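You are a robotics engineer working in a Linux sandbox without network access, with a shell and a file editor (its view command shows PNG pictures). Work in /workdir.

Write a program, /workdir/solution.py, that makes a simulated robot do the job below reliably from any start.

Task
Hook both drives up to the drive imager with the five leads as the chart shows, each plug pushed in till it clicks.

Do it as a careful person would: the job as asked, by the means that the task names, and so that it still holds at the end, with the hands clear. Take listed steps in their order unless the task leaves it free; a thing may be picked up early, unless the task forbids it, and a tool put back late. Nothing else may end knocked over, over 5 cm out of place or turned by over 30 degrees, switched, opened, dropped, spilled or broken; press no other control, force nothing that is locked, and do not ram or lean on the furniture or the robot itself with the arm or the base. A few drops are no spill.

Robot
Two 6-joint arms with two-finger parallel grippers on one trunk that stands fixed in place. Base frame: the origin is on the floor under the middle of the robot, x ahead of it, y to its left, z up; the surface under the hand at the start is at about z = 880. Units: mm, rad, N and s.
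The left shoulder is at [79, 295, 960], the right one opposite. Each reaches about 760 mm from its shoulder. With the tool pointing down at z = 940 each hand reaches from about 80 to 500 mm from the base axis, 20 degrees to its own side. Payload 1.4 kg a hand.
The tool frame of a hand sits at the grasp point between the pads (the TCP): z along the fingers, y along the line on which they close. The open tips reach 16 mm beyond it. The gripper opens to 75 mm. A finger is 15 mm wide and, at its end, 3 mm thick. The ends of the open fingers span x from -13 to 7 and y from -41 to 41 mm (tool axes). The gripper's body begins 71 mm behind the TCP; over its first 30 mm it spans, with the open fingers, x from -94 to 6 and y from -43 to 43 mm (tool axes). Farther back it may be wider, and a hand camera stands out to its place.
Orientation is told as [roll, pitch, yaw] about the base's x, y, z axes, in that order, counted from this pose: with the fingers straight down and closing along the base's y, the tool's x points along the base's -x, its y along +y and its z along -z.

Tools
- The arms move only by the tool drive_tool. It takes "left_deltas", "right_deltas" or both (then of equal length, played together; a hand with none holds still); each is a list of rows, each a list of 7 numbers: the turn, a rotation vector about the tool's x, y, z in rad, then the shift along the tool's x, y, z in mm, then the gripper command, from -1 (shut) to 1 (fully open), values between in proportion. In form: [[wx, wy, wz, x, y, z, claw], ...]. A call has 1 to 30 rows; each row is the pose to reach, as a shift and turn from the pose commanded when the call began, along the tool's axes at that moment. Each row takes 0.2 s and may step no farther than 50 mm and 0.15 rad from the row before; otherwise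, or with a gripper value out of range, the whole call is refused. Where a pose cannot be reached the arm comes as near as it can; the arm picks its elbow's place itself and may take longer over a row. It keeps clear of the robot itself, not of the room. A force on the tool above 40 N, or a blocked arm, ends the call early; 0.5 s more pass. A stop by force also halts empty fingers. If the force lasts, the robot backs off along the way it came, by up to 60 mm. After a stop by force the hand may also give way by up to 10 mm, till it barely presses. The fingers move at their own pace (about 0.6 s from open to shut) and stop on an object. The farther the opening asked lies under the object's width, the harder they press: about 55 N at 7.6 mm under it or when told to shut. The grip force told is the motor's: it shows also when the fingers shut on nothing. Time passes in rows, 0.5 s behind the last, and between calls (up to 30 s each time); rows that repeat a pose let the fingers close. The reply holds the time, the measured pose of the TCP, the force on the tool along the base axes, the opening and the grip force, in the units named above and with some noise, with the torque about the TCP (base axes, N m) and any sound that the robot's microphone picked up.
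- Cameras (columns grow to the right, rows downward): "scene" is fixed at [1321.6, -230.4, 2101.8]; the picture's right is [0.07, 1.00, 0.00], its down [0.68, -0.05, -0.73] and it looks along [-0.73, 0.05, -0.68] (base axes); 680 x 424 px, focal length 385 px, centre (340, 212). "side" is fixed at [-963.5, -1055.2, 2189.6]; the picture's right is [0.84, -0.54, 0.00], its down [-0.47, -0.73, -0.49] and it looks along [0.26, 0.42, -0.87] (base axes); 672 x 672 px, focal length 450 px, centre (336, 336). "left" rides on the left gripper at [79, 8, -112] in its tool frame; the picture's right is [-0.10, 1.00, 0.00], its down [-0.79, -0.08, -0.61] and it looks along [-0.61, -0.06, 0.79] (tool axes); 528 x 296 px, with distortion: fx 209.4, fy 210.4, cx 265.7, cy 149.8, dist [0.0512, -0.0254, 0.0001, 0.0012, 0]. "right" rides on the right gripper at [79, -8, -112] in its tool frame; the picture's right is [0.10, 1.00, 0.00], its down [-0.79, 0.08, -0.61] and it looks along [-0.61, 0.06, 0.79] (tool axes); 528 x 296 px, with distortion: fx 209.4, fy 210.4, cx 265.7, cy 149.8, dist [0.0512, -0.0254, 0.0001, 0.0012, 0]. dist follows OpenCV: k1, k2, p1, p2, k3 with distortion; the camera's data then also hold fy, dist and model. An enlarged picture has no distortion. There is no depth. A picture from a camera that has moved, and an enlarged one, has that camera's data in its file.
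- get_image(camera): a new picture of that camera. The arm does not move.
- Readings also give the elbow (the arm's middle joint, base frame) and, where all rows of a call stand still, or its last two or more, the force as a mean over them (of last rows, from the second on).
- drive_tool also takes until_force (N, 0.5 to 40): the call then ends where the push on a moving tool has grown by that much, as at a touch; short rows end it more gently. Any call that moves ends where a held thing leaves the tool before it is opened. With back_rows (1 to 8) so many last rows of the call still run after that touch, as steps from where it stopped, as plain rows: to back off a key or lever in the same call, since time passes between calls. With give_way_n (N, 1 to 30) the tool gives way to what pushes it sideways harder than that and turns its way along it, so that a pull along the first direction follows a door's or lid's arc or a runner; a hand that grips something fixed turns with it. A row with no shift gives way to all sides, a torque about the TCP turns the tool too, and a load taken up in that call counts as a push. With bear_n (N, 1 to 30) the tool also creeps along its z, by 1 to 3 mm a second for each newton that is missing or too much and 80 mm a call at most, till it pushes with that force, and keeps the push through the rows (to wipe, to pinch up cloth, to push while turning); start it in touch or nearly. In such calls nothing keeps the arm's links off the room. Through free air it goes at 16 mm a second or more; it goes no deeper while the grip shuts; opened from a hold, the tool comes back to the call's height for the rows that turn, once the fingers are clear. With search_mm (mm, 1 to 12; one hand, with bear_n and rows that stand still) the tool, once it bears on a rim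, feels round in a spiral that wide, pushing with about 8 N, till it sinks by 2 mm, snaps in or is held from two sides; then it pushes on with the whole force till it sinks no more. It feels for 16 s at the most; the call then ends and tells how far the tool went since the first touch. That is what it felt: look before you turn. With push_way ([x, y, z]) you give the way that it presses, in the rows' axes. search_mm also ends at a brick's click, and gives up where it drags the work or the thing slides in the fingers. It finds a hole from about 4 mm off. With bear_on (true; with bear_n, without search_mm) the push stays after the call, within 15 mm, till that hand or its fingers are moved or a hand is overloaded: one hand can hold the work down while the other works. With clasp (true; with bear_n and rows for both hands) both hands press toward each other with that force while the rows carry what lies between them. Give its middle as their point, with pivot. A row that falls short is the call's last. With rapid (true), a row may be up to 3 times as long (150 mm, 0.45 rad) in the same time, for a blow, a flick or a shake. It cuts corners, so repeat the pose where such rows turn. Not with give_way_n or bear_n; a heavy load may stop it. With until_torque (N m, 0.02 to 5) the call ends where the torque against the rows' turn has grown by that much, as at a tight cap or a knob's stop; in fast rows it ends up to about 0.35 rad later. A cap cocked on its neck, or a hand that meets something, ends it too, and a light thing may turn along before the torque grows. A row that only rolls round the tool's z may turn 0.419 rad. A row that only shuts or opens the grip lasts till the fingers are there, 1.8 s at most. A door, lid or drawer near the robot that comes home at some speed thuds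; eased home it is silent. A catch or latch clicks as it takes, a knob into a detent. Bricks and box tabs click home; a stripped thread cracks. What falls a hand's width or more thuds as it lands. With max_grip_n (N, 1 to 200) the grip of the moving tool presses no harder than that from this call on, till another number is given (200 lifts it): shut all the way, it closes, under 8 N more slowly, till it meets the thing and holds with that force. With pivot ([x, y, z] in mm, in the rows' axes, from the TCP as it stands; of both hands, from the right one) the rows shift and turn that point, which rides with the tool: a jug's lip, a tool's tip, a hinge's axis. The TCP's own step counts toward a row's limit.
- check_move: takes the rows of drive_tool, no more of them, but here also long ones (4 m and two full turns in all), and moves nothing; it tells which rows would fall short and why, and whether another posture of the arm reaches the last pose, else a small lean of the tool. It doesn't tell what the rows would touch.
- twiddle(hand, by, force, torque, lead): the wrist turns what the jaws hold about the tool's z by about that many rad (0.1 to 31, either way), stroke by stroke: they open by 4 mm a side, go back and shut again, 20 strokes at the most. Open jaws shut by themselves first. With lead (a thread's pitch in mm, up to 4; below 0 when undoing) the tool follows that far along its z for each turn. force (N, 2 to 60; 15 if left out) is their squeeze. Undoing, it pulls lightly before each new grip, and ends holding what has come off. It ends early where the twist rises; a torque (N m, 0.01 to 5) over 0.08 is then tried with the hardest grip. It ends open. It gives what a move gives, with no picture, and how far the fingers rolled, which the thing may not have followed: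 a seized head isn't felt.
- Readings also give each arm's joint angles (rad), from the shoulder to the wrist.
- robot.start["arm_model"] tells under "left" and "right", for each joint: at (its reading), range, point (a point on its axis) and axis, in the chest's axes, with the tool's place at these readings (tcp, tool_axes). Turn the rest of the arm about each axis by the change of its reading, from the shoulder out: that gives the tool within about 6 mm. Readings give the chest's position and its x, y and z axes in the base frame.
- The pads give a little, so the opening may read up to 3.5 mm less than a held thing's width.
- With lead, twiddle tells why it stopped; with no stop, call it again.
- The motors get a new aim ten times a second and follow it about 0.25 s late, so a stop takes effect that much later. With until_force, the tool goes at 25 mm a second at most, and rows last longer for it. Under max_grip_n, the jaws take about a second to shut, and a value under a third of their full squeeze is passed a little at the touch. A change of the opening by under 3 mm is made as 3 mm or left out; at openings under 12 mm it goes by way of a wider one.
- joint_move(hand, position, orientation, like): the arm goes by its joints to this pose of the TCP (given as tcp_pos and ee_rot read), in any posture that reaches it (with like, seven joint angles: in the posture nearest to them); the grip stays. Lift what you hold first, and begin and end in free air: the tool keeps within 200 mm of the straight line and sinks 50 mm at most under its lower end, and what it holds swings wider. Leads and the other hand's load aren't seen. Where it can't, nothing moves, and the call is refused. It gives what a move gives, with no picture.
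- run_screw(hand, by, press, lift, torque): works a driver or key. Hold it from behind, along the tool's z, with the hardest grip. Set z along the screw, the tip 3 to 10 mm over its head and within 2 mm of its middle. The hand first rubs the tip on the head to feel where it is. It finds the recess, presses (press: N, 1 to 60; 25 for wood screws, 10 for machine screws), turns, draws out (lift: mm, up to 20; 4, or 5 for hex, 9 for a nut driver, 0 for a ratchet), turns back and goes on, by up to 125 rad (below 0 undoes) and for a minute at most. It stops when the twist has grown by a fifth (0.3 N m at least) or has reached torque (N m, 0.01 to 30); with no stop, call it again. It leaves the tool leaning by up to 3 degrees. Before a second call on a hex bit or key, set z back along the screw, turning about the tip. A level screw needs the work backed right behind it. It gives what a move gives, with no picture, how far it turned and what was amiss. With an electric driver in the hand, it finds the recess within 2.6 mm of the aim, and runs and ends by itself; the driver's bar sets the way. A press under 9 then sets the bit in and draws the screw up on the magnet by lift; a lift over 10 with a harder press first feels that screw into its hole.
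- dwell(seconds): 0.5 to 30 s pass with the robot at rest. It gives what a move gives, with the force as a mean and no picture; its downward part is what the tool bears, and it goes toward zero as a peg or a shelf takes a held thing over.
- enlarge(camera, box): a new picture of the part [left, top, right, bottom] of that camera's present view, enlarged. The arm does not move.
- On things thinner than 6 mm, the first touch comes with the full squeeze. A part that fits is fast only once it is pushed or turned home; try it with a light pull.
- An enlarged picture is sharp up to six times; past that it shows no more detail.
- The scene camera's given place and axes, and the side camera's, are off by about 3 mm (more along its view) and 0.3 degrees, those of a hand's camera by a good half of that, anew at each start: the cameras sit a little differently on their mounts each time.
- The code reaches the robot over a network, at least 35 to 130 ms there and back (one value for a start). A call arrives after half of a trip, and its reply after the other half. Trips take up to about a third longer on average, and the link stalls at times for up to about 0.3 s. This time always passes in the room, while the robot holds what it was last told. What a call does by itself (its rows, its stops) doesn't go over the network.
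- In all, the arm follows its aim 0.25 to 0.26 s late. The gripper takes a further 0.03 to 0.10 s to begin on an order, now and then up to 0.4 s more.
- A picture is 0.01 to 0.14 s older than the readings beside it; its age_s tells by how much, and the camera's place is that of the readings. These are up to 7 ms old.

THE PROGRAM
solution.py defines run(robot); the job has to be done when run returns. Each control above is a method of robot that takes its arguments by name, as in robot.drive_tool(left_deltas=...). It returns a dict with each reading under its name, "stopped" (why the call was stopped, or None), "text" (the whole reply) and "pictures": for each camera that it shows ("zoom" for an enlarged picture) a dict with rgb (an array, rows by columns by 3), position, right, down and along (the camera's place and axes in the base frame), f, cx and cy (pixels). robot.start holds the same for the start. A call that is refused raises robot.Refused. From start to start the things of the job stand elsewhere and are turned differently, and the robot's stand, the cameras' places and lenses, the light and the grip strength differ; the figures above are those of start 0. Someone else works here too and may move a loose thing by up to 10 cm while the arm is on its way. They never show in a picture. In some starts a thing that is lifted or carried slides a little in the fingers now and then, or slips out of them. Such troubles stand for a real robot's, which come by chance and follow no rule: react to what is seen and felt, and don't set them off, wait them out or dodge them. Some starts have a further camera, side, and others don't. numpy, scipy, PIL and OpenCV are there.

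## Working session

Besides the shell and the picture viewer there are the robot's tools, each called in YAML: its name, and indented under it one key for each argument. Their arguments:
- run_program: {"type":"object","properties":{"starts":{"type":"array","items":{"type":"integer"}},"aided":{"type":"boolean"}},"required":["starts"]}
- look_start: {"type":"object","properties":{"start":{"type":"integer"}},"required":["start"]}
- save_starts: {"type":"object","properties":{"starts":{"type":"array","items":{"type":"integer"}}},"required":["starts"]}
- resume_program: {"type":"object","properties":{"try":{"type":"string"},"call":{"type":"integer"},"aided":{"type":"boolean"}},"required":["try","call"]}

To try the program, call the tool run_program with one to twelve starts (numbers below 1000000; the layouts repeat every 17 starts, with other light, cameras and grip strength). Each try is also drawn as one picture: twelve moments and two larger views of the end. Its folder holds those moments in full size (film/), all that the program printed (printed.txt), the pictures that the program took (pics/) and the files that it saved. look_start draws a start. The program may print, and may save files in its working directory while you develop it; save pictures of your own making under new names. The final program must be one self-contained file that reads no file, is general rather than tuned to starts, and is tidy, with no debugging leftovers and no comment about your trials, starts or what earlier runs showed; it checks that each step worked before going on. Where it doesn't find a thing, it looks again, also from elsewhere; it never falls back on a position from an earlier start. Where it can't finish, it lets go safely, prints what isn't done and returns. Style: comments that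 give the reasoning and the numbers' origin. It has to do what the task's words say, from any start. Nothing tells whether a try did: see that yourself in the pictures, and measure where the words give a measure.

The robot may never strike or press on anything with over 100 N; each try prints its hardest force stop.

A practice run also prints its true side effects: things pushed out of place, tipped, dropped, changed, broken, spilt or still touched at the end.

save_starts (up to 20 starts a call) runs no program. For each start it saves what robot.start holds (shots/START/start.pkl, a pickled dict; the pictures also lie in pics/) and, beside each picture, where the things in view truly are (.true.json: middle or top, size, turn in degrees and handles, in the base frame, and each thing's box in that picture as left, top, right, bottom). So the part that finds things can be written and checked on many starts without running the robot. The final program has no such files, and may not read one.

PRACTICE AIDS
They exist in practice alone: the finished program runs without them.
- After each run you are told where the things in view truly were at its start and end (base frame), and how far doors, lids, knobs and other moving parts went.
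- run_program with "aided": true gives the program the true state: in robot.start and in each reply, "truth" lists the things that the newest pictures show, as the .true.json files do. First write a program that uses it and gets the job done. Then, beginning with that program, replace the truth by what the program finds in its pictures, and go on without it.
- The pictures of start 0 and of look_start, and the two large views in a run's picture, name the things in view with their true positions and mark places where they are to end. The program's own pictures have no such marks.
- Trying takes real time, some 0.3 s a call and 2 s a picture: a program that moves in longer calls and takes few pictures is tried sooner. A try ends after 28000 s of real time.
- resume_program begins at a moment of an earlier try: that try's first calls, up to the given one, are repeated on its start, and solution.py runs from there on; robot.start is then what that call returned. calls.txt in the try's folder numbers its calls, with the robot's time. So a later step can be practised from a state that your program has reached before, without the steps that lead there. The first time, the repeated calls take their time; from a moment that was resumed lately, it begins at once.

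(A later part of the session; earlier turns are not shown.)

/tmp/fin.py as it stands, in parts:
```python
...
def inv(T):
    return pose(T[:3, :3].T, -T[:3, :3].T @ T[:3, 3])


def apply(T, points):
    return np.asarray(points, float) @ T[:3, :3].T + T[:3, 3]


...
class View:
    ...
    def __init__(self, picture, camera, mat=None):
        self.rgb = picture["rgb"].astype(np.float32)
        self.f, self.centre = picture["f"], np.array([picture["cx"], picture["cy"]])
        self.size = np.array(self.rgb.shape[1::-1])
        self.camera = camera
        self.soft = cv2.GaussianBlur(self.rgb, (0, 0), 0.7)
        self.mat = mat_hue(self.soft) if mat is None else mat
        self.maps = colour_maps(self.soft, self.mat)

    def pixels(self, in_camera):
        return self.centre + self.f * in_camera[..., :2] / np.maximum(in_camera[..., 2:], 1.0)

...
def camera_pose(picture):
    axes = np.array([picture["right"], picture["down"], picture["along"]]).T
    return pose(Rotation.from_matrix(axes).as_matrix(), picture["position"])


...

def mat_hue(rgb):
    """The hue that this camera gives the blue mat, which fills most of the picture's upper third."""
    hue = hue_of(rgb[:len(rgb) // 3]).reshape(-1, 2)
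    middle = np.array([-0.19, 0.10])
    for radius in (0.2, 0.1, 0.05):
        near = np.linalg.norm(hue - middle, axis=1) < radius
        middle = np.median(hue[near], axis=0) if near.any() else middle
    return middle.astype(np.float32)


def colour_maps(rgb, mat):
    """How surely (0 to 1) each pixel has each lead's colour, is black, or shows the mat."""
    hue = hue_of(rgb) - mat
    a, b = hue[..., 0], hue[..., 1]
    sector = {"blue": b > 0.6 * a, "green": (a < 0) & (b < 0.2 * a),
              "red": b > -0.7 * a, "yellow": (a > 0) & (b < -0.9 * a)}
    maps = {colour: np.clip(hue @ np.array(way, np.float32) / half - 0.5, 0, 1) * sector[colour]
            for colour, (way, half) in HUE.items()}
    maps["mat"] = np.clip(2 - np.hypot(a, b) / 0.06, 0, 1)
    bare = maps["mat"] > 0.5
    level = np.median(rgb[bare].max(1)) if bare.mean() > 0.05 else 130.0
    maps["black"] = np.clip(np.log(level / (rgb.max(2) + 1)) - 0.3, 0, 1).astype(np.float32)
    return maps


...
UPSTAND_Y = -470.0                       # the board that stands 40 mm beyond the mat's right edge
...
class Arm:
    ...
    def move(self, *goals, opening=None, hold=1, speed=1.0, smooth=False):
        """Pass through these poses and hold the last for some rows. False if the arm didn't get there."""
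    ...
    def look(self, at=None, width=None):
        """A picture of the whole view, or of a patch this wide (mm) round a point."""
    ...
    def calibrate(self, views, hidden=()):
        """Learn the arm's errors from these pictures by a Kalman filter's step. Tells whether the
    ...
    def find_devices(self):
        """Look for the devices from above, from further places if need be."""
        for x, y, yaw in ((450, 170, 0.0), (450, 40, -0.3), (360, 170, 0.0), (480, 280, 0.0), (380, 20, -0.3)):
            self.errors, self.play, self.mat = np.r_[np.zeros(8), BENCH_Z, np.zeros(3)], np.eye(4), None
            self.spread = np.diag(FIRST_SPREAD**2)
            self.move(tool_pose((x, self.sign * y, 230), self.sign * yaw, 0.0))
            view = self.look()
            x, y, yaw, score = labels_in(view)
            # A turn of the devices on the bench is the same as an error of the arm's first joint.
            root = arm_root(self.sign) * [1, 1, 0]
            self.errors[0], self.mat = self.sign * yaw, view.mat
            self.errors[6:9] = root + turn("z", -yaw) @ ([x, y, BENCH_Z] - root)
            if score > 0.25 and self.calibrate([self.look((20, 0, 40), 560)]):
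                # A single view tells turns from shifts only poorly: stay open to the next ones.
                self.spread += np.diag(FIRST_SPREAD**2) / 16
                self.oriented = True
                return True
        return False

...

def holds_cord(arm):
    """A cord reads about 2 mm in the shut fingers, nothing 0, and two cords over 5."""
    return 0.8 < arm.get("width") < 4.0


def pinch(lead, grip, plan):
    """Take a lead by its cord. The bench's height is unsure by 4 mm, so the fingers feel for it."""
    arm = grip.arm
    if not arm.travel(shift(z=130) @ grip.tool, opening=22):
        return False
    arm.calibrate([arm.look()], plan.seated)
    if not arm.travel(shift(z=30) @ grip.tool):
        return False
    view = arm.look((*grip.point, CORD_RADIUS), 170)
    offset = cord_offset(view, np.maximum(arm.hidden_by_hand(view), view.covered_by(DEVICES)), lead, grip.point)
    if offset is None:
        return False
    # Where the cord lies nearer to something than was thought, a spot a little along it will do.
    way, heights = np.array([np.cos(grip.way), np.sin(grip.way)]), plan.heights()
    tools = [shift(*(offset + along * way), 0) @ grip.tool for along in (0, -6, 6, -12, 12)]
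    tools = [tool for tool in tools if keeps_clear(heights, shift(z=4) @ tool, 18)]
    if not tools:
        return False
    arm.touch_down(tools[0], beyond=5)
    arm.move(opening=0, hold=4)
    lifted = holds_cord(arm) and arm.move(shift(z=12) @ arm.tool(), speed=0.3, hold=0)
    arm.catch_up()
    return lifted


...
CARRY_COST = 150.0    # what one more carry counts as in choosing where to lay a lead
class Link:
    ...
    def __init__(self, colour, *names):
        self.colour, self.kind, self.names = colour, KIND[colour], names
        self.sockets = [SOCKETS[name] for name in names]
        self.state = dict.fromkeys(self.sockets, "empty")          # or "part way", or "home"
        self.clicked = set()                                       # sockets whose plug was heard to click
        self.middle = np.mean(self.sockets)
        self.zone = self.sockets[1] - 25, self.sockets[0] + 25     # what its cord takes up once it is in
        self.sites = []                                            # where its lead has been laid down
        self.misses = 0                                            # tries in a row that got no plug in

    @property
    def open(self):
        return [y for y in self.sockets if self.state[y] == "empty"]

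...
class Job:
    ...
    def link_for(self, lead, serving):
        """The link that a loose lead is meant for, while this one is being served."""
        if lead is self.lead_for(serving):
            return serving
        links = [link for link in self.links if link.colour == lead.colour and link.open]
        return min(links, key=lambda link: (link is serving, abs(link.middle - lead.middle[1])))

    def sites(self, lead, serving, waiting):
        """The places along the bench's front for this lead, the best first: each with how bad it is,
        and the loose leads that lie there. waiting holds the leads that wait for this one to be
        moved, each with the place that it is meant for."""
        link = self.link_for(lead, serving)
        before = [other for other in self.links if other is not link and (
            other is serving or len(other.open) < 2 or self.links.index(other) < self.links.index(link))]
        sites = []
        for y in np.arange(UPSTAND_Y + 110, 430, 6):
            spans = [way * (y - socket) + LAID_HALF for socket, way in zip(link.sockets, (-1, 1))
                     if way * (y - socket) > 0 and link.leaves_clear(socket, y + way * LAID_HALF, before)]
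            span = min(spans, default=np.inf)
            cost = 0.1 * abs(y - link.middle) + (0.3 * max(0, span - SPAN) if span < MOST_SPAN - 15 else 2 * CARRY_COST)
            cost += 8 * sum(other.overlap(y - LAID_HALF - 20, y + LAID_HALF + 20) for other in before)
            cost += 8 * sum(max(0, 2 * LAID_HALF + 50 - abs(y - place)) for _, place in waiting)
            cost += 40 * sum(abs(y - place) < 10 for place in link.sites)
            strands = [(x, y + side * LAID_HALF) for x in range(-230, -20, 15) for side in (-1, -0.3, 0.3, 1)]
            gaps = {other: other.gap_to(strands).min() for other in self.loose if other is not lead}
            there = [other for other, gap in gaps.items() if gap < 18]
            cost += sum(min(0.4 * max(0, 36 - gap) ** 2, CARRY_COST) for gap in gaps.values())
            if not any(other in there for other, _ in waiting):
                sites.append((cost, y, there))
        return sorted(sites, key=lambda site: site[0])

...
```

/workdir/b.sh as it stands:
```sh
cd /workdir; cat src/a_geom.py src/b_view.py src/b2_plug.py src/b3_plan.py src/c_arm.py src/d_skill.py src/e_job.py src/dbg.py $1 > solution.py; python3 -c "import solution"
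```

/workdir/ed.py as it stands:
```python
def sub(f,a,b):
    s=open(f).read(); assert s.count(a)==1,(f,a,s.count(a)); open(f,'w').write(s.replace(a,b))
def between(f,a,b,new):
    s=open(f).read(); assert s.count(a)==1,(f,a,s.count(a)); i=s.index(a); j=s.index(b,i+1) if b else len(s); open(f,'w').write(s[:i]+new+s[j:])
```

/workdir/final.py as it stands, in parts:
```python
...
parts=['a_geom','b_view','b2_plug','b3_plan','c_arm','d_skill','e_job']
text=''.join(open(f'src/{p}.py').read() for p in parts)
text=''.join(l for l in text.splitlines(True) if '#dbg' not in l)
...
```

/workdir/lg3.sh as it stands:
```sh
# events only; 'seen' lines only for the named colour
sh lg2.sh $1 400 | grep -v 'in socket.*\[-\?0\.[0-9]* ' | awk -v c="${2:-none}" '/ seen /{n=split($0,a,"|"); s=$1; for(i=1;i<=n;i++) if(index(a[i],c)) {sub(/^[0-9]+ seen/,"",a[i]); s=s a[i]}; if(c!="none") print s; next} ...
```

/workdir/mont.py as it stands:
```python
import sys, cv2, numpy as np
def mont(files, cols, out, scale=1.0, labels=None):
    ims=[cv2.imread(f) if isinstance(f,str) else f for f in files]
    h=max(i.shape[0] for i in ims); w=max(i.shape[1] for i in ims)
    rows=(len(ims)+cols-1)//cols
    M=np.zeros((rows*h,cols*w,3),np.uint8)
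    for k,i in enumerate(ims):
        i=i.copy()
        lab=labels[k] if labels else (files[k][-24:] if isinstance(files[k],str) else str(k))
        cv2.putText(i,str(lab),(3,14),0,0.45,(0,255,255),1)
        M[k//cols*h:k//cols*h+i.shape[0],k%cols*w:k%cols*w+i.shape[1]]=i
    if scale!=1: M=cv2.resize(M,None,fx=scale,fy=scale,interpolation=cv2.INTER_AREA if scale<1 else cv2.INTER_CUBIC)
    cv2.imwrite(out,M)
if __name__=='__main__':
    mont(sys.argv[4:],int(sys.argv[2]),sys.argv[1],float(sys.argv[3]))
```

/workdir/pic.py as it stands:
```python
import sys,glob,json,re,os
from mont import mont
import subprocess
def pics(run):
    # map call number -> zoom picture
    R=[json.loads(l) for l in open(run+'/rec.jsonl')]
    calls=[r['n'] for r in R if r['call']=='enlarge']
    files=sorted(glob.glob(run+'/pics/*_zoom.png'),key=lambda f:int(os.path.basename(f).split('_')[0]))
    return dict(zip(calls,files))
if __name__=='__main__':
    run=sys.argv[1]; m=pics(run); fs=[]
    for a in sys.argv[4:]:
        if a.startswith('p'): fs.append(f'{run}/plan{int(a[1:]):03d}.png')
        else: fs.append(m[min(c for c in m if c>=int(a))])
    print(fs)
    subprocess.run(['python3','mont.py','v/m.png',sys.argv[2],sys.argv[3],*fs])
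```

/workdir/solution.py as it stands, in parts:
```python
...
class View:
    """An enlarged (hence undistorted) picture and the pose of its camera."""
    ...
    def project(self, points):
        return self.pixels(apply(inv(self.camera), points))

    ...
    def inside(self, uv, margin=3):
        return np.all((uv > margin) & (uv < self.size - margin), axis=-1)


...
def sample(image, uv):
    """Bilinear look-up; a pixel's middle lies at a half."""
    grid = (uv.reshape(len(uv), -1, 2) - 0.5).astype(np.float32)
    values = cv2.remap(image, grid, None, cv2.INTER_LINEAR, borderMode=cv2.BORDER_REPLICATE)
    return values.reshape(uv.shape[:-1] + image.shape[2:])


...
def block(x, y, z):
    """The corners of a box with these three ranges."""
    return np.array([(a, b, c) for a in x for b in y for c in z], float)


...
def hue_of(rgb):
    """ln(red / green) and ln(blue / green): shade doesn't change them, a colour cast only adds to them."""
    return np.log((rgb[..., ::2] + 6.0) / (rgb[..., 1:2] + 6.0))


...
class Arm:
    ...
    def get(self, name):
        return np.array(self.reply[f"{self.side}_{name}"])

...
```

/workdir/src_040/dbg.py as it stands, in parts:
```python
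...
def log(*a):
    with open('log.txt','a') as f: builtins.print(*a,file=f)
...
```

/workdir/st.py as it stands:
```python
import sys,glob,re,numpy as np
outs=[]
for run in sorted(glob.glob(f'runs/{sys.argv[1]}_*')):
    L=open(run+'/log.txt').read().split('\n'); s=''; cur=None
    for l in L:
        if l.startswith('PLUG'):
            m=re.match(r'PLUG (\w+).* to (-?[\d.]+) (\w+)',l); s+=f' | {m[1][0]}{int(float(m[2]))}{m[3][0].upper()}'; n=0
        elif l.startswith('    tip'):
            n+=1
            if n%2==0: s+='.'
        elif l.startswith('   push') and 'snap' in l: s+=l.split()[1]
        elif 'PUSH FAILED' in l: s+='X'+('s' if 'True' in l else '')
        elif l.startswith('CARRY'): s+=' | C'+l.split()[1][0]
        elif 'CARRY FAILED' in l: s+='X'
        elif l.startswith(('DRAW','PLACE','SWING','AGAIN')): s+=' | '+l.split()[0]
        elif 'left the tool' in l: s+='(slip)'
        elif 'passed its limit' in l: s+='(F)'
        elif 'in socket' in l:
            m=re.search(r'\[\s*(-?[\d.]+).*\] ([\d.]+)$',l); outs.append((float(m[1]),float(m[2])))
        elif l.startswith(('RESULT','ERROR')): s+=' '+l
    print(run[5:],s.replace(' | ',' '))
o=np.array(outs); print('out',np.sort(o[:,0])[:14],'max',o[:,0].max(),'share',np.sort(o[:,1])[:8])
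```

```bash
cd /workdir && python3 st.py 042 | cut -c1-210; grep -v "cal fit" runs/042_start71/log.txt | awk '/===== \(.imager target power/{p=1} p' | cut -c1-185 | head -36
```

```text
042_start1000  Cb g3R.32 g177L SWING g177L.32 Cr r43L.18 r210L.18 Cy y90L...26 y249L.32 Cy y-185R.32 y-45R.26 b-92R.18 b-229R.18 RESULT []
042_start101  Cb g177L.26 g3L.32 Cr r43L.26 SWING r210L.26 Cy y90L.32 y249L.32 Cy Cy Cb y-45R.32 y-185R..32 b-92R.18 b-229R....26 RESULT []
042_start111  Cr Cy Cb Cr g177L.32 g3L.32 r43L.18 r210L.18 Cy y90L.32 y249L.32 y-185R.32 y-45R.26 b-92R.18 b-229R.18 RESULT []
042_start128  Cb Cg g177L.26 g3L..18 Cr r43L..18 r210L.26 Cy y90L.32 y249L.26 RESULT [(<<run_path>.Link object at 0x7faf92bcd0f0>, 'imager target power', 'empty'), (<<run_path>.Link object at 0x7faf92bcd0f0>, '
042_start137  Cb g177L(F)(F).26 g3L.26 Cy Cy Cy Cy Cy Cr r43L.26 r210L.26 y90L.32 y249L.26 Cy y-185R.26 y-45R..26 b-92R.26 b-229R.26 RESULT []
042_start66  Cr CbX CbX Cr g3L.26 g177L.26 r43L.18 r210L..18 Cy y90L.26 y249L.26 Cy y-45R..(F)X y-45R.26 y-185R.(F)32 Cb b-92R.26 b-229R..26 RESULT []
042_start67  Cb g177L.26 g3L.32 Cr Cr r43L.18 r210L.26 Cy y90L.26 y249L.32 Cy Cy Cb y-45R.26 y-185R.26 b-92R...26 b-229R.26 RESULT []
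042_start70  Cb g3R..26 g177L.32 Cy Cr Cr r43L...18 r210L..18 y90L(F)(F).26 y249L.26 Cy y-45R..26 y-185R.26 b-92R.18 b-229R.18 RESULT []
042_start71  Cg Cb g3L.32 g177L.26 Cr r43L..18 r210L..26 Cy y90L..38 y249L.32 CyX b-92R.18 b-229R.26 RESULT [(<<run_path>.Link object at 0x7fd91f8890f0>, 'imager target power', 'empty'), (<<run_path>.Link objec
042_start77  Cb Cr Cr Cy Cr g177L.26 g3L.32 r43L..26 r210L.26 Cy Cy y90L.(F)32 y249L.26 Cy Cb y-185R.32 y-45R.32 b-92R..26 b-229R.26 RESULT []
042_start84  Cb g177L(F)(F).26 g3L..26 Cr Cr r43L.26 r210L.18 Cy y90L.32 y249L.32 Cy Cy Cb y-45R..26 y-185R....26 b-92R.26 b-229R.26 RESULT []
042_start88  Cg Cb g3L.26 g177L..26 Cr r43L..26 r210L.26 Cy y90L.32 y249L.26 Cy y-45R..38 y-185R..26 Cb b-92R.18 b-229R.18 AGAIN RESULT []
out [-6.8 -6.8 -6.8 -6.7 -6.7 -6.7 -6.7 -6.7 -6.7 -6.6 -6.6 -6.6 -6.6 -6.6] max 1.0 share [0.1  0.1  0.1  0.1  0.1  0.1  0.11 0.11]
===== ('imager target power', 'target power')
334 seen blue (-76,-226,6) (-65,-299,0) [300, 300]
339 seen blue (-76,-226,6) (-65,-299,0) [300, 300] | yellow (209,-347,35) (240,-393,35) [132, 42]
349 seen blue (-77,-226,6) (-66,-299,0) [300, 300] | yellow (209,-347,35) (240,-393,35) [132, 42]
CARRY yellow [ 224.94 -370.14] by right at [ 113.15 -402.72] longer 210.0 lean 0.42 to -114.0 cost 423 436
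calibrate failed
   cord offset [ 3. -5.] 0.88
    short 2.1 [1.01 0.51] F [-3.5  0.5  0.5]
    short 1.7 [1.01 0.71] F [0.6 0.7 3.5]
    short 1.6 [1.12 0.5 ] F [0.5 0.4 3.8]
    short 1.2 [1.22 0.5 ] F [-2.2  0.7  5.9]
359    down right [ 116.9 -404.6   18.5] [ 21.2 -23.8 -10.4] cmd-read [  0.7  -1.4 -15.3] dq [ -3  49 -39   0  -2   1] F [-2.2  0.7  5.9] M [0.06 0.03 0.02] w 22.5 0.1  
360    shut right [ 117.  -402.4   17.4] [ 21.2 -23.9 -10.1] cmd-read [  0.6  -3.5 -14.2] dq [ -5  46 -38   1   3  -1] F [-2.   0.9  4.5] M [ 0.    0.09 -0.01] w 1.1 53.7  
RESYNC [ 4.13 -1.4   8.28] True
364    laid right [ -38.2 -122.1  256.7] [ 91.1  -9.4 -16.7] cmd-read [0.2 0.1 0.3] dq [  0   5 -10   7   0  -5] F [5.2 2.9 2.9] M [-0.04 -0.02  0.01] w 0.0 38.4  
  CARRY FAILED
378 seen blue (-76,-226,6) (-66,-299,0) [300, 258]
383 seen blue (-76,-226,6) (-66,-299,0) [300, 258] | yellow (133,-318,5) [36]
393 seen blue (-76,-225,10) (-65,-299,9) [300, 300] | yellow (133,-318,5) [36]
NO CARRY yellow [ 133.56 -318.09] 0
===== ('imager target data', 'target data')
405 seen blue (-75,-226,-3) (-64,-299,-6) [300, 300]
PLUG blue [ -75.8 -226.1    5.4] ypr [-3.9 -0.6  0.2] to -92 right tilt 0.5
   hover [ -74.5 -223.8    6.2] ypr [-4.  -0.1 -0.5] 0.9901960784313726
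    short 1.1 [-1.08 -0.95] F [-0.1  0.6  0.3]
    short -1.7 [-0.76 -1.35] F [-1.6 -0.5  0.8]
410    down right [ -82.3 -224.6   16.5] [ -3.9 -29.   -0. ] cmd-read [-0.3 -1.1 -2.8] dq [-3  8  0 -3 -3  0] F [-1.6 -0.5  0.8] M [-0.02  0.    0.  ] w 24.6 0.6  
411    shut right [ -82.3 -224.4   16.7] [ -3.9 -28.9  -0. ] cmd-read [-0.3 -1.3 -3. ] dq [-3  8  2 -8 -2 -1] F [-0.9 -0.3  0.8] M [-0.04  0.    0.01] w 14.1 53.9  
    in hand [-2.1  1.4 14.3] ypr [-179.5  -28.4 -180. ] 0.81
    tip [-14.4  -0.1   0.3] ypr [-0.8 -0.4 -0.2] miss [ 0.59 -6.88] aim [0.  0.7] tcp [485.  -24.1 790.5]
    in hand [-2.2  1.5 14.7] ypr [-179.7  -29.7  180. ] 0.86
    tip [ 2.9  0.5 -0.7] ypr [ 0.4  0.9 -0.2] miss [0.32 0.31] aim [0.  0.7] tcp [502.5 -24.2 791.4]
   push 18 snap 8.9 [-3.   0.  -0.9]
   push 18 None 9.2 [-2.3  0.4 -4.5]
  PUSH OK
428 seen blue (-80,-245,-50) [300]
```

```bash
cd /workdir && grep -v "cal fit" runs/042_start128/log.txt | awk '/===== \(.imager target power/{p=1} p' | cut -c1-200 | head -30; grep -c "" runs/042_start128/log.txt
```

```text
===== ('imager target power', 'target power')
349 seen yellow (25,-383,1) [0]
354 seen yellow (25,-383,1) [0]
364 seen yellow (22,-327,0) (23,-383,1) [0, 0]
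NO CARRY yellow [  23.11 -355.84] 0
===== ('imager target data', 'target data')
376 seen 
381 seen yellow (24,-384,0) (22,-328,0) [0, 0]
391 seen yellow (24,-384,0) (22,-328,0) [0, 0]
397 seen yellow (24,-384,0) (22,-328,0) [0, 0]
414 seen yellow (24,-384,0) (22,-328,0) [0, 0]
   in socket blue -229.0 [-1.2  0.  -0. ] ypr [0.1 0.  0. ] 0.1
   in socket blue -229.0 [-1.6  0.   0. ] ypr [-0.1 -0.1  0. ] 0.11
   in socket yellow -185.0 [-6.8  0.1 -0. ] ypr [0.2 0.1 0.1] 0.14
   in socket yellow -185.0 [-6.5  0.1 -0. ] ypr [0.1 0.2 0.1] 0.15
   in socket blue -92 [-1.3  0.1 -0. ] ypr [ 0.2  0.  -0. ] 0.1
   in socket blue -92 [-1.5  0.  -0. ] ypr [-0.1  0.1  0.1] 0.11
   in socket yellow -45 [-6.7  0.1 -0. ] ypr [0.3 0.1 0.1] 0.14
   in socket yellow -45 [-6.6  0.  -0. ] ypr [0.1 0.2 0. ] 0.15
   in socket green 3 [-0.   0.1  0. ] ypr [-0.  -1.2  0.1] 0.85
   in socket red 43 [-0.1  0.6  0. ] ypr [-1.1 -0.8 -0.3] 0.85
   in socket yellow 90 [-0.4  0.3  0. ] ypr [-0.6  1.2 -0.1] 0.81
   in socket green 177.0 [0.3 0.2 0. ] ypr [ 0.1 -0.7  1.2] 0.84
   in socket red 210.0 [-1.1 -0.4  0. ] ypr [1.1 0.  1.3] 0.86
   in socket red 210.0 [-1.1 -0.4  0.1] ypr [ 1.1 -0.6  1.1] 0.84
   in socket yellow 249.0 [-0.  -0.1  0.1] ypr [ 0.2 -0.1  0.1] 0.88
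===== ('source serial', 'imager source serial')
===== ('source data', 'imager source data')
===== ('source power', 'imager source power')
===== ('imager target power', 'target power')
436
```

```bash
cd /workdir && head -12 runs/042_start128/log.txt | cut -c1-150; python3 - <<'EOF'
import json
for s in (128,111,77):
    V=[json.loads(l) for l in open(f'/workdir/runs/042_start{s}/views.jsonl')]
    print(s,{tuple(round(x,3) for x in v['mat']) for v in V})
EOF
python3 pic.py runs/042_start128 2 0.8 6 346 p364 347
```

```text
labels left 482.0 8.0 -0.0499999999999996 0.39964607218231407
  cal fit 0.92 [ 2.95 -0.78  0.55  1.51 13.54  6.59]
labels right 482.0 20.0 -0.07499999999999962 0.41918254126039756
  cal fit 0.95 [ -3.17  -2.28  -2.04  15.9  -15.14  -8.91]
===== ('source serial', 'imager source serial')
  cal fit 0.95 [-0.29  0.64  0.2   9.62  0.94  2.36]
  cal fit 0.9 [ 0.19  0.06 -0.02  5.84  1.54  1.07]
20 seen blue (-73,69,-14) [300] | green (-48,15,5) (-42,-39,6) [144, 84] | yellow (-8,409,12) (4,353,12) [300, 300]
  cal fit 0.81 [-0.17 -0.57 -0.19 -6.88  4.25  0.22]
25 seen blue (-73,69,-14) [300] | green (-48,15,5) (-42,-39,6) [144, 84] | yellow (-8,409,12) (4,353,12) [300, 300]
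  cal fit 0.85 [-0.23 -0.41 -0.15  1.54  0.86  0.63]
  cal fit 0.94 [0.26 0.36 0.32 1.89 0.78 1.58]
128 {(-0.249, 0.152), (-0.229, 0.107)}
111 {(-0.202, 0.105), (-0.154, 0.073)}
77 {(-0.202, 0.079), (-0.216, 0.049)}
['runs/042_start128/pics/010_zoom.png', 'runs/042_start128/pics/387_zoom.png', 'runs/042_start128/plan364.png', 'runs/042_start128/pics/388_zoom.png']
```

View /workdir/v/m.png

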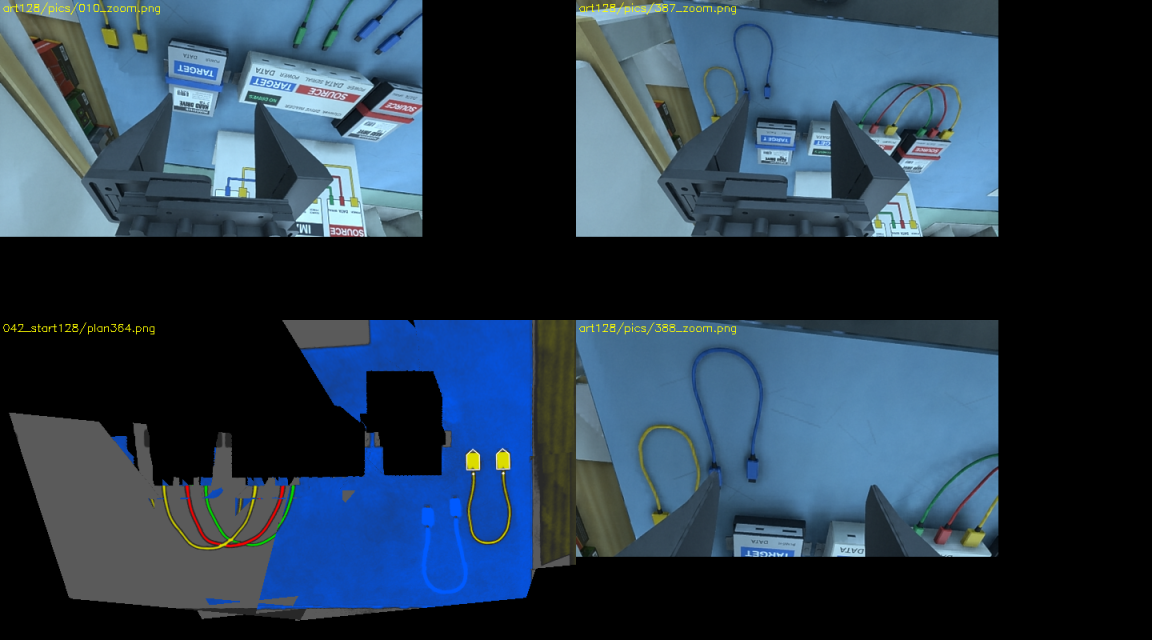

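```bash
cd /workdir && cat > hue.py <<'EOF'
import json,glob,cv2,numpy as np,sys
from pic import pics
import solution as S
def commonest(hue):
    counts,*edges=np.histogram2d(*hue.T,bins=100,range=[(-1,1)]*2)
    from scipy import ndimage
    k=np.unravel_index(ndimage.gaussian_filter(counts,1.5).argmax(),counts.shape)
    m=np.array([e[i]+0.01 for e,i in zip(edges,k)])
    return np.median(hue[np.linalg.norm(hue-m,axis=1)<0.05],axis=0)
rows=[]
for run in sorted(sum([glob.glob(f'runs/{r}_*') for r in ('028','030','039','040','042')],[])):
    m=pics(run); V=[json.loads(l) for l in open(run+'/views.jsonl')]
    for v0,v in ((V[0],V[1]),(V[2],V[3])):
        def load(v):
            f=m[v['n']]; p=json.load(open(f[:-4]+'.json')); p['rgb']=cv2.imread(f)[:,:,::-1]
            return S.View(p,np.array(v['camera']),np.array(v['mat'],np.float32))
        a,b=load(v0),load(v)
        mode=commonest(S.hue_of(a.soft[:len(a.soft)//3]).reshape(-1,2))
        uv=b.project(S.block(np.arange(-100,-10,3.),np.arange(-250,250,3.),(0,))); uv=uv[b.inside(uv)]
        geo=np.median(S.hue_of(S.sample(b.soft,uv)),axis=0)
        rows.append([*v['mat'],*mode,*geo,len(uv)])
        if np.linalg.norm(geo-v['mat'])>0.025 or np.linalg.norm(mode-geo)>0.025: print(run,np.round(rows[-1],2))
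R=np.array(rows); print(len(R),'geo range',R[:,4:6].min(0),R[:,4:6].max(0),'n min',R[:,6].min())
EOF
python3 hue.py; python3 - <<'EOF'
import json
R=[json.loads(l) for l in open('/workdir/runs/042_start71/rec.jsonl')]
for r in R[359:372]:
    x=r['r']; print(r['n'],r['call'],len(r['kw'].get('right_deltas',[])),x.get('clock'),x.get('right_tcp_pos'),x.get('right_width'),x.get('right_finger_force'),x.get('right_wrist_force'),x.get('heard'),x.get('stopped'))
print([(r['n'],r['r'].get('heard')) for r in R[359:420] if r['r'].get('heard')])
EOF
python3 pic.py runs/042_start71 2 0.8 354 367 372 381
```

```text
runs/042_start128 [  -0.23    0.11   -0.44    0.26   -0.44    0.26 3873.  ]
100 geo range [-0.44  0.02] [-0.12  0.26] n min 3376.0
360 drive_tool 4 509.5 [643.1, -332.6, 757.1] 1.1 53.7 [-2.0, 0.9, 4.5] None None
361 drive_tool 3 510.7 [639.1, -331.2, 760.8] 1.1 54.1 [1.1, -0.2, -0.9] None None
362 joint_move 0 511.5 [639.4, -330.8, 760.4] 1.1 53.7 [5.4, -0.6, -1.4] None None
363 drive_tool 30 518.2 [500.3, -70.7, 1057.0] 0.0 38.6 [1.8, 0.5, -0.1] None None
364 drive_tool 6 520.0 [488.8, -55.5, 996.8] 0.0 38.4 [5.2, 2.9, 2.9] None None
365 drive_tool 2 521.6 [487.6, -56.2, 996.5] 30.0 0.1 [-0.2, 0.0, -0.3] None None
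366 drive_tool 2 522.6 [487.1, -57.0, 994.6] 30.0 0.1 [-0.5, -0.7, -1.0] None None
367 drive_tool 16 526.4 [233.6, -373.7, 1139.0] 75.0 0.0 [0.1, 2.0, -3.3] None None
368 drive_tool 0 528.4 [233.6, -373.8, 1139.0] 75.0 0.1 [0.2, 0.0, -0.8] None None
369 enlarge 0 None None None None None None None
370 enlarge 0 None None None None None None None
371 drive_tool 0 530.1 [233.6, -373.7, 1139.0] 75.0 0.1 [-0.3, 0.4, -0.8] None None
372 enlarge 0 None None None None None None None
[(395, 'thud, thud, thud'), (419, 'snap')]
['runs/042_start71/pics/396_zoom.png', 'runs/042_start71/pics/411_zoom.png', 'runs/042_start71/pics/414_zoom.png', 'runs/042_start71/pics/423_zoom.png']
```

View /workdir/v/m.png

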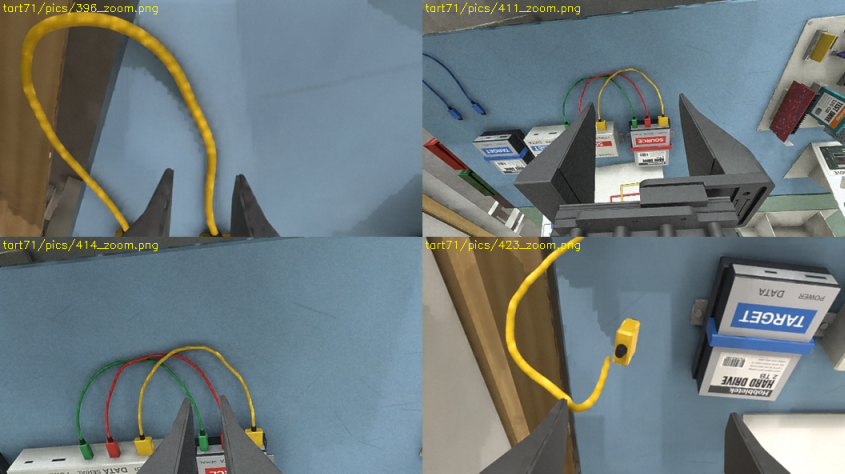

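```bash
cd /workdir && python3 - <<'EOF'
from pic import pics
from mont import mont
import cv2,json
m=pics('runs/042_start71')
ks=[k for k in m if 373<=k<=400]; print(ks)
R={r['n']:r for r in map(json.loads,open('runs/042_start71/rec.jsonl'))}
ks=[k for k in ks if R[k]['kw']['camera']=='right'][:8]
mont([m[k] for k in ks],4,'v/m.png',0.62,labels=ks)
for n in range(393,398): r=R[n]; print(n,r['call'],r['r'].get('right_tcp_pos'),r['r'].get('right_width'),r['r'].get('heard'))
EOF
grep -hE "shut (left|right).* w [0-3]\.[0-9] " runs/0{28,30,39,40,42}_*/log.txt | sed -E 's/.* w ([0-9.]+) .*/\1/' | sort -n | uniq -c | tr '\n' ';'; echo; grep -E "laid .* w (0|1\.[0-4])" runs/0{28,30,39,40,42}_*/log.txt | sed -E 's/cmd-read.* w/w/' | cut -c1-140
```

```text
[375, 376, 378, 380, 381, 383, 385, 386, 388, 390, 391, 393, 396, 397, 399]
393 enlarge None None None
394 drive_tool [232.5, -373.0, 1139.0] 75.0 None
395 drive_tool [232.5, -373.0, 1139.0] 75.0 thud, thud, thud
396 enlarge None None None
397 enlarge None None None
      5 0.0;      2 1.1;      7 1.4;      4 1.5;     15 1.6;      7 1.7;     44 1.8;     26 1.9;     36 2.0;     22 2.1;     49 2.2;     23 2.3;     13 2.4;      2 2.5;      5 2.6;      1 2.7;      7 2.8;      2 3.0;
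runs/028_start22/log.txt:317    laid right [-222.1 -122.2   22.4] [90.1 -0.3  0.1] w 1.3 52.4  
runs/028_start24/log.txt:336    laid right [  61.7 -329.5   19.5] [105.8   0.4  -0.9] w 0.0 38.5  
runs/028_start27/log.txt:50    laid right [-219.5 -278.6   22.2] [89.9 -0.3 -0.6] w 1.4 56.3  
runs/028_start27/log.txt:212    laid left [-220.9  301.7   22. ] [-89.9   0.    0.2] w 1.4 56.1  
runs/028_start33/log.txt:291    laid right [ -49.5 -127.7  326.2] [ 91.5 -11.8 -16.9] w 0.0 43.3 stopped in row 30 (right hand): the held th
runs/030_start39/log.txt:105    laid left [-234.5    4.6   18.1] [-97.2  -0.   -0.3] w 0.0 40.5  
runs/030_start39/log.txt:131    laid left [-232.5    5.3   18. ] [-103.9   -0.4   -0.2] w 0.0 35.9  
runs/030_start43/log.txt:330    laid left [-220.7  306.7   22.4] [-90.1  -0.3   0.3] w 1.4 59.0  
runs/030_start44/log.txt:143    laid left [-217.5  271.4   22.4] [-90.   -0.1   0.5] w 1.3 56.3  
runs/040_start56/log.txt:91    laid left [-240.3   12.    21.9] [-104.    -0.1    2.1] w 0.0 40.1  
runs/040_start61/log.txt:37    laid right [-221.5 -278.5   23.2] [90.2 -0.1 -0.3] w 1.2 56.2  
runs/040_start64/log.txt:323    laid right [-221.  -120.8   21.7] [89.6 -0.6 -0.1] w 1.4 54.8  
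runs/040_start65/log.txt:320    laid right [-220.9 -124.6   21.8] [90.  0. -0.] w 1.4 59.7  
runs/042_start66/log.txt:63    laid right [-195.6  147.1   19.1] [ 69.5 -37.   -2.4] w 0.0 45.5  
runs/042_start66/log.txt:92    laid right [ -38.3 -277.7  198.4] [90.1 -0.3 -0.4] w 0.0 45.9  
runs/042_start67/log.txt:255    laid left [-220.6  300.8   22. ] [-90.   -0.2   0.4] w 1.4 57.0  
runs/042_start71/log.txt:364    laid right [ -38.2 -122.1  256.7] [ 91.1  -9.4 -16.7] w 0.0 38.4  
runs/042_start84/log.txt:152    laid left [-210.2  272.6   22.1] [-90.   -0.1   0.4] w 1.4 57.1  
runs/042_start84/log.txt:276    laid left [-219.2  301.4   22.6] [-89.9  -0.1   0.3] w 1.4 56.6  
```

View /workdir/v/m.png

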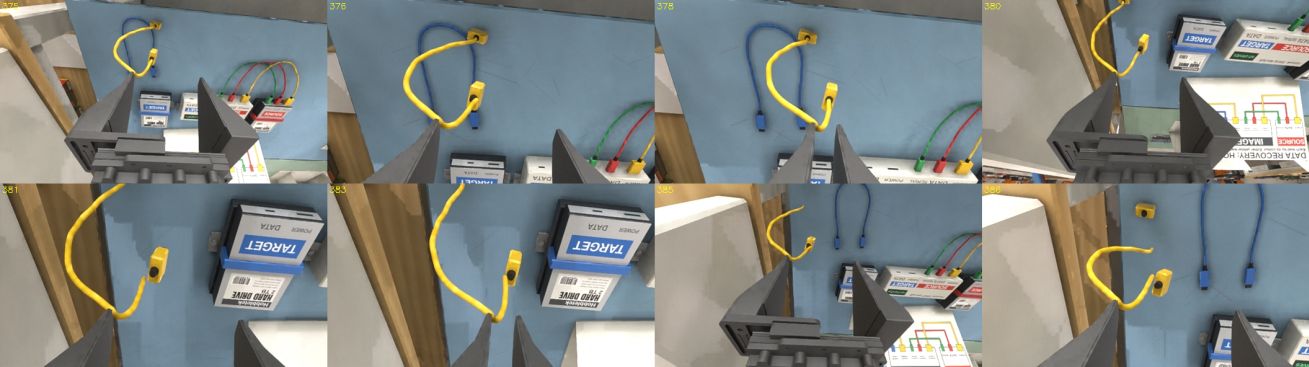

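```bash
cd /workdir && python3 - <<'EOF'
import glob,re
rows=[]
for run in sorted(sum([glob.glob(f'runs/{r}_*') for r in ('024','025','026','027','028','030','039','040','042')],[])):
    try: L=[l for l in open(run+'/log.txt')]
    except: continue
    for i,l in enumerate(L):
        if l.startswith('CARRY'):
            blk=[]
            for k in L[i+1:]:
                if ' seen ' in k: break
                blk.append(k)
            sh=[b for b in blk if '  shut ' in b]; ld=[b for b in blk if '  laid ' in b]; dn=[b for b in blk if '  down ' in b]
            if not sh or not ld: continue
            w=float(re.search(r' w ([\d.]+)',sh[0])[1]); w2=float(re.search(r' w ([\d.]+)',ld[0])[1])
            ypr=[float(x) for x in re.findall(r'\[([^\]]*)\]',sh[0])[1].split()]
            rows.append((w,w2,abs(ypr[1]),abs(ypr[2]),any('FAILED' in b for b in blk),run[5:]))
print(len(rows))
for r in sorted(rows):
    if 0<r[0]<1.45 or (r[4] and r[0]>0) or r[3]>6: print(r)
EOF
```

```text
303
(0.0, 0.0, 29.1, 6.3, True, '024_start15')
(0.8, 0.8, 22.4, 9.3, True, '024_start3')
(1.1, 0.0, 23.9, 10.1, True, '042_start71')
(1.1, 0.0, 33.7, 0.4, True, '042_start66')
(1.2, 0.3, 35.5, 6.6, True, '024_start15')
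(1.4, 1.4, 0.1, 0.1, False, '040_start64')
(1.4, 1.4, 0.1, 0.2, False, '030_start43')
(1.4, 1.4, 0.2, 0.3, False, '028_start27')
(1.4, 1.4, 0.3, 0.3, False, '042_start84')
(1.4, 1.4, 0.5, 0.3, False, '042_start67')
(1.4, 1.4, 0.7, 1.2, False, '040_start65')
(1.4, 1.4, 17.5, 0.2, False, '028_start27')
(2.0, 1.6, 20.8, 6.7, False, '024_start3')
(2.0, 1.8, 21.3, 8.8, False, '030_start37')
(2.0, 2.0, 21.1, 9.0, False, '039_start54')
(2.2, 1.8, 22.2, 9.1, False, '042_start88')
(2.2, 1.9, 0.2, 7.1, False, '028_start19')
(2.2, 2.2, 0.6, 6.5, False, '042_start70')
(2.4, 0.0, 0.2, 0.0, True, '028_start33')
(2.4, 2.2, 3.8, 6.2, False, '042_start66')
(6.9, 6.9, 0.2, 1.3, True, '028_start24')
```

```bash
cd /workdir && cat > /tmp/e3.py <<'EOF'
import sys; sys.path.insert(0,'/workdir')
from ed import *
A,B,B2,B3,C,D,E=[f'src/{p}.py' for p in ['a_geom','b_view','b2_plug','b3_plan','c_arm','d_skill','e_job']]
between(B2,'def mat_hue(rgb):','def colour_maps','''def commonest_hue(rgb):
    """The hue of the largest share of these pixels. A camera's cast can give grey things the hue that
    the blue mat has in another camera, so the mat is known by its extent alone."""
    hue = hue_of(rgb).reshape(-1, 2)
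    counts, *edges = np.histogram2d(*hue.T, bins=100, range=[(-1, 1)] * 2)
    peak = np.unravel_index(ndimage.gaussian_filter(counts, 1.5).argmax(), counts.shape)
    near = np.linalg.norm(hue - [edge[k:k + 2].mean() for edge, k in zip(edges, peak)], axis=1) < 0.06
    return np.median(hue[near] if near.any() else hue, axis=0).astype(np.float32)


''')
sub(B,'''        self.mat = mat_hue(self.soft) if mat is None else mat
''','''        # Until the mat's hue is known, it is taken from the upper third, which the fingers leave free.
        self.mat = commonest_hue(self.soft[:self.size[1] // 3]) if mat is None else mat
''')
sub(C,'''            if score > 0.25 and self.calibrate([self.look((20, 0, 40), 560)]):
''','''            view = self.look((20, 0, 40), 560)
            if score > 0.25 and self.calibrate([view]):
                # What lies just before the devices is the mat for certain.
                uv = view.project(block(np.arange(-100, -10, 3), np.arange(-250, 250, 3), (0,)))
                self.mat = commonest_hue(sample(view.soft, uv[view.inside(uv)]))
''')
between(D,'def holds_cord(arm):','def pinch(','''def holds_cord(arm, least=0.8):
    """A cord reads about 2 mm in the shut fingers, nothing 0, and two cords over 5."""
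    return least < arm.get("width") < 4.0


''')
sub(D,'''    lifted = holds_cord(arm) and arm.move(''','''    # Under 1.3 mm only the tips' edges have it: lifted, it would slip out or get stuck on one of them.
    lifted = holds_cord(arm, 1.3) and arm.move(''')
EOF
python3 /tmp/e3.py; python3 final.py /tmp/fin.py; sh b.sh; for s in 137 70; do grep -v "cal fit" runs/042_start$s/log.txt | grep -m1 -B4 -A7 "passed its limit" | cut -c1-175; echo; done; sh lg3.sh runs/042_start137 yellow 150 | sed -n '/source data/,/PLUG red/p'
```

```text
undefined set()
unused []
unused attrs []
1860 lines; 0 over 120
   hover [-100.1   32.8    6.4] ypr [ 1.7 -0.  -0.8] 0.8350515463917526
    short 2.7 [0.2  0.53] F [-1.8  1.5  3.7]
    short 2.4 [0.38 0.73] F [-2.6  1.9  7. ]
58    down left [-106.7   33.3   20.8] [  1.7 -28.7   0.2] cmd-read [-0.  -0.2 -6.8] dq [ -1  22   3 -26  -3   0] F [-2.6  1.9  7. ] M [-0.04  0.04  0.  ] w 21.6 0.4  
STOP stopped in row 1 (left hand): the force on the tool passed its limit at 40 N (the readings are from after the stop); the commanded pose is now the measured one
59    shut left [-105.9   32.4   22.2] [  1.7 -29.1   0. ] cmd-read [0. 0. 0.] dq [0 0 0 0 0 0] F [ 2.  -1.1  0.1] M [ 0.01  0.03 -0.08] w 11.2 60.1 stopped in row 1 (left han
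RESYNC [ 1.64 -3.48  3.42] False
    in hand [ 2.4 -1.9 15.1] ypr [ 179.   -29.3 -179.4] 0.82
    tip [-15.   -4.9   2.3] ypr [ 0.9  0.6 -0.4] miss [-5.81 -5.54] aim [0.  0.7] tcp [441.  236.  791.9]
    in hand [ 2.6 -1.9 14.6] ypr [179.1 -29.  179.9] 0.81
    tip [0.2 0.7 0.4] ypr [ 0.3 -0.4 -0.4] miss [0.68 0.12] aim [0.  0.7] tcp [457.4 242.  790.4]
   push 18 None 2.4 [-3.7 -0.1 -1.8]

    short 2.3 [-1.62  1.54] F [-0.1 -0.1  1.2]
    short 0.2 [-1.33  1.15] F [-1.1  0.8  3.3]
    short -0.1 [-1.34  1.06] F [-1.2 -0.9  4.2]
289    down left [-79.  359.9  19. ] [ -9.4 -28.9   0.1] cmd-read [-0.9  0.8 -5.4] dq [ -3  16   4 -18  -2  -3] F [-1.2 -0.9  4.2] M [ 0.09  0.09 -0.02] w 33.9 0.2  
STOP stopped in row 1 (left hand): the force on the tool passed its limit at 40 N (the readings are from after the stop); the commanded pose is now the measured one
290    shut left [-78.2 359.5  19.6] [ -9.4 -29.2   0.2] cmd-read [0. 0. 0.] dq [0 0 0 0 0 0] F [-0.6  0.8  0.6] M [-0.01  0.04 -0.01] w 23.1 59.0 stopped in row 1 (left hand)
RESYNC [2.86 1.21 3.48] False
    in hand [-2.  -0.4 15.8] ypr [ 179.8  -28.5 -179. ] 0.77
    tip [-13.7   0.9  -2. ] ypr [ 0.1 -0.2  1.5] miss [ 0.43 -8.88] aim [ 0.17 -0.94] tcp [482.2  -7.8 795.6]
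    in hand [-2.7 -0.5 16.9] ypr [ 179.9  -28.5 -179.3] 0.9
    tip [ 2.5 -0.8 -0.9] ypr [-0.1 -0.5 -0. ] miss [-0.68 -0.06] aim [ 0.17 -0.94] tcp [498.2  -6.9 798.4]
   push 18 None 5.4 [-5.8  3.1 -2.7]

===== ('source data', 'imager source data')
110 yellow (-63,260,-38) (-29,305,-38)  yellow (78,-397,0) [300]
 site 264 for red taken by yellow 189
CARRY yellow [-46 283] by left at [-173 363] longer 162 to 366 cost 22 291
136 yellow (-57,378,-12) (-92,302,-17)  yellow (77,-398,-1) [300]
 site 264 for red taken by yellow 189
CARRY yellow [-74 340] by left at [-215 390] longer 150 to 366 cost 10 320
162 yellow (-61,406,0) (-79,319,-8)  yellow (76,-398,-1) [300]
 site 264 for red taken by yellow 189
CARRY yellow [-70 362] by left at [-217 386] longer 150 to 366 cost 10 360
188 yellow (-75,318,-7) (-67,405,1)  yellow (78,-397,-1) [300]
 site 264 for red taken by yellow 189
CARRY yellow [-71 362] by left at [-220 371] longer 150 to 354 cost 0 361
214 yellow (-61,398,4) (-76,312,-4)  yellow (77,-397,0) [300]
 site 264 for red taken by yellow 189
CARRY yellow [-69 355] by left at [-217 364] longer 150 to 372 cost 0 344
240 yellow (-78,327,-6) (-62,415,2)  yellow (77,-398,0) [300]
CARRY red [-108 -122] by left at [-248 -83] longer 162 to 246 cost 12 183
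270 yellow (-78,328,-6) (-63,416,3)  yellow (78,-397,0) [300]
PLUG red [-87 204 5] [-8 -0 0] to 43 left tilt 0
```

```bash
cd /workdir && python3 - <<'EOF'
from ed import *
E='src/e_job.py'
sub(E,'''        sites = []
        for y in np.arange(UPSTAND_Y + 110, 430, 6):
''','''        # A lead that has been laid twice and is still in the way is hardly worth laying again.
        moves = {other: max(0, len(self.link_for(other, serving).sites) - 1) for other in self.loose}
        sites = []
        for y in np.arange(UPSTAND_Y + 110, 430, 6):
''')
sub(E,'''            cost += sum(min(0.4 * max(0, 36 - gap) ** 2, CARRY_COST) for gap in gaps.values())
''','''            cost += sum(min(0.4 * max(0, 36 - gap) ** 2, CARRY_COST) for gap in gaps.values())
            cost += 40 * sum(moves[other] for other in there)
''')
EOF
python3 final.py /tmp/fin.py; sh b.sh
```

```text
undefined set()
unused []
unused attrs []
1863 lines; 0 over 120
```

save_starts:
  starts: [5001,5002,5003,5004,5005,5006,5007,5008,5009,5010,5011,5012,5013,5014,5015,5016,5017,5018,5019,5020]

```text
shots/5001: start.pkl, pics/000_scene.true.json, pics/000_right.true.json, pics/000_left.true.json, pics/000_side.true.json
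shots/5002: start.pkl, pics/000_scene.true.json, pics/000_right.true.json, pics/000_left.true.json, pics/000_side.true.json
shots/5003: start.pkl, pics/000_scene.true.json, pics/000_right.true.json, pics/000_left.true.json, pics/000_side.true.json
shots/5004: start.pkl, pics/000_scene.true.json, pics/000_right.true.json, pics/000_left.true.json, pics/000_side.true.json
shots/5005: start.pkl, pics/000_scene.true.json, pics/000_right.true.json, pics/000_left.true.json, pics/000_side.true.json
shots/5006: start.pkl, pics/000_scene.true.json, pics/000_right.true.json, pics/000_left.true.json, pics/000_side.true.json
shots/5007: start.pkl, pics/000_scene.true.json, pics/000_right.true.json, pics/000_left.true.json, pics/000_side.true.json
shots/5008: start.pkl, pics/000_scene.true.json, pics/000_right.true.json, pics/000_left.true.json, pics/000_side.true.json
shots/5009: start.pkl, pics/000_scene.true.json, pics/000_right.true.json, pics/000_left.true.json, pics/000_side.true.json
shots/5010: start.pkl, pics/000_scene.true.json, pics/000_right.true.json, pics/000_left.true.json, pics/000_side.true.json
shots/5011: start.pkl, pics/000_scene.true.json, pics/000_right.true.json, pics/000_left.true.json, pics/000_side.true.json
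shots/5012: start.pkl, pics/000_scene.true.json, pics/000_right.true.json, pics/000_left.true.json, pics/000_side.true.json
shots/5013: start.pkl, pics/000_scene.true.json, pics/000_right.true.json, pics/000_left.true.json, pics/000_side.true.json
shots/5014: start.pkl, pics/000_scene.true.json, pics/000_right.true.json, pics/000_left.true.json, pics/000_side.true.json
shots/5015: start.pkl, pics/000_scene.true.json, pics/000_right.true.json, pics/000_left.true.json, pics/000_side.true.json
shots/5016: start.pkl, pics/000_scene.true.json, pics/000_right.true.json, pics/000_left.true.json, pics/000_side.true.json
shots/5017: start.pkl, pics/000_scene.true.json, pics/000_right.true.json, pics/000_left.true.json, pics/000_side.true.json
shots/5018: start.pkl, pics/000_scene.true.json, pics/000_right.true.json, pics/000_left.true.json, pics/000_side.true.json
shots/5019: start.pkl, pics/000_scene.true.json, pics/000_right.true.json, pics/000_left.true.json, pics/000_side.true.json
shots/5020: start.pkl, pics/000_scene.true.json, pics/000_right.true.json, pics/000_left.true.json, pics/000_side.true.json
```

```bash
cd /workdir && cat > cams.py <<'EOF'
import pickle,glob,numpy as np,cv2,solution as S
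rows=[]
for d in sorted(glob.glob('shots/*')):
    st=pickle.load(open(d+'/start.pkl','rb'))
    for side in ('left','right'):
        p=st['pictures'][side]; v=S.View(p,S.camera_pose(p),np.zeros(2,np.float32))
        P=S.block(np.arange(290,700,4.),np.arange(-400,450,4.),(740,)); uv=v.project(P)
        uv=uv[v.inside(uv)&(uv[:,1]<110)&(S.apply(S.inv(v.camera),P)[:,2]>20)]
        if len(uv)<600: continue
        rgb=S.sample(v.soft,uv); m=S.commonest_hue(rgb); on=np.linalg.norm(S.hue_of(rgb)-m,axis=1)<0.05
        if on.mean()<0.3: continue
        noise=np.median(np.abs(S.sample(v.rgb-cv2.GaussianBlur(v.rgb,(0,0),1.5),uv)[on]))
        g=cv2.cvtColor(v.rgb,cv2.COLOR_RGB2GRAY); sharp=np.percentile(np.abs(cv2.Laplacian(cv2.GaussianBlur(g,(0,0),0.8),-1)),99.5)/np.percentile(np.abs(cv2.Laplacian(cv2.GaussianBlur(g,(0,0),2.5),-1)),99.5)
        lev=np.median(rgb[on].max(1))
        rows.append((d[6:]+side[0],*m,lev,100*noise/lev,sharp))
print(len(rows))
for k,n in ((1,'ln r/g'),(2,'ln b/g'),(3,'level'),(4,'noise%'),(5,'sharp')):
    s=sorted(rows,key=lambda r:r[k]); print(n,'med %.2f'%s[len(s)//2][k],'| low',[(r[0],round(float(r[k]),2)) for r in s[:3]],'| high',[(r[0],round(float(r[k]),2)) for r in s[-3:]])
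EOF
python3 cams.py
```

```text
70
ln r/g med -0.21 | low [('2l', -0.28), ('5016l', -0.27), ('5011l', -0.25)] | high [('5019l', -0.13), ('5010r', -0.12), ('5r', -0.08)]
ln b/g med 0.11 | low [('5004l', 0.02), ('5004r', 0.03), ('13r', 0.03)] | high [('5011r', 0.15), ('3r', 0.15), ('5011l', 0.15)]
level med 140.40 | low [('0r', 98.56), ('5018l', 99.22), ('8r', 101.61)] | high [('14l', 195.6), ('5008l', 202.58), ('5009l', 208.24)]
noise% med 0.46 | low [('10l', 0.24), ('15r', 0.28), ('5008l', 0.29)] | high [('4l', 1.0), ('5l', 1.01), ('5018l', 1.1)]
sharp med 5.92 | low [('5015l', 3.92), ('1l', 4.06), ('5019l', 4.15)] | high [('5020r', 7.64), ('8l', 7.69), ('5014r', 7.75)]
```

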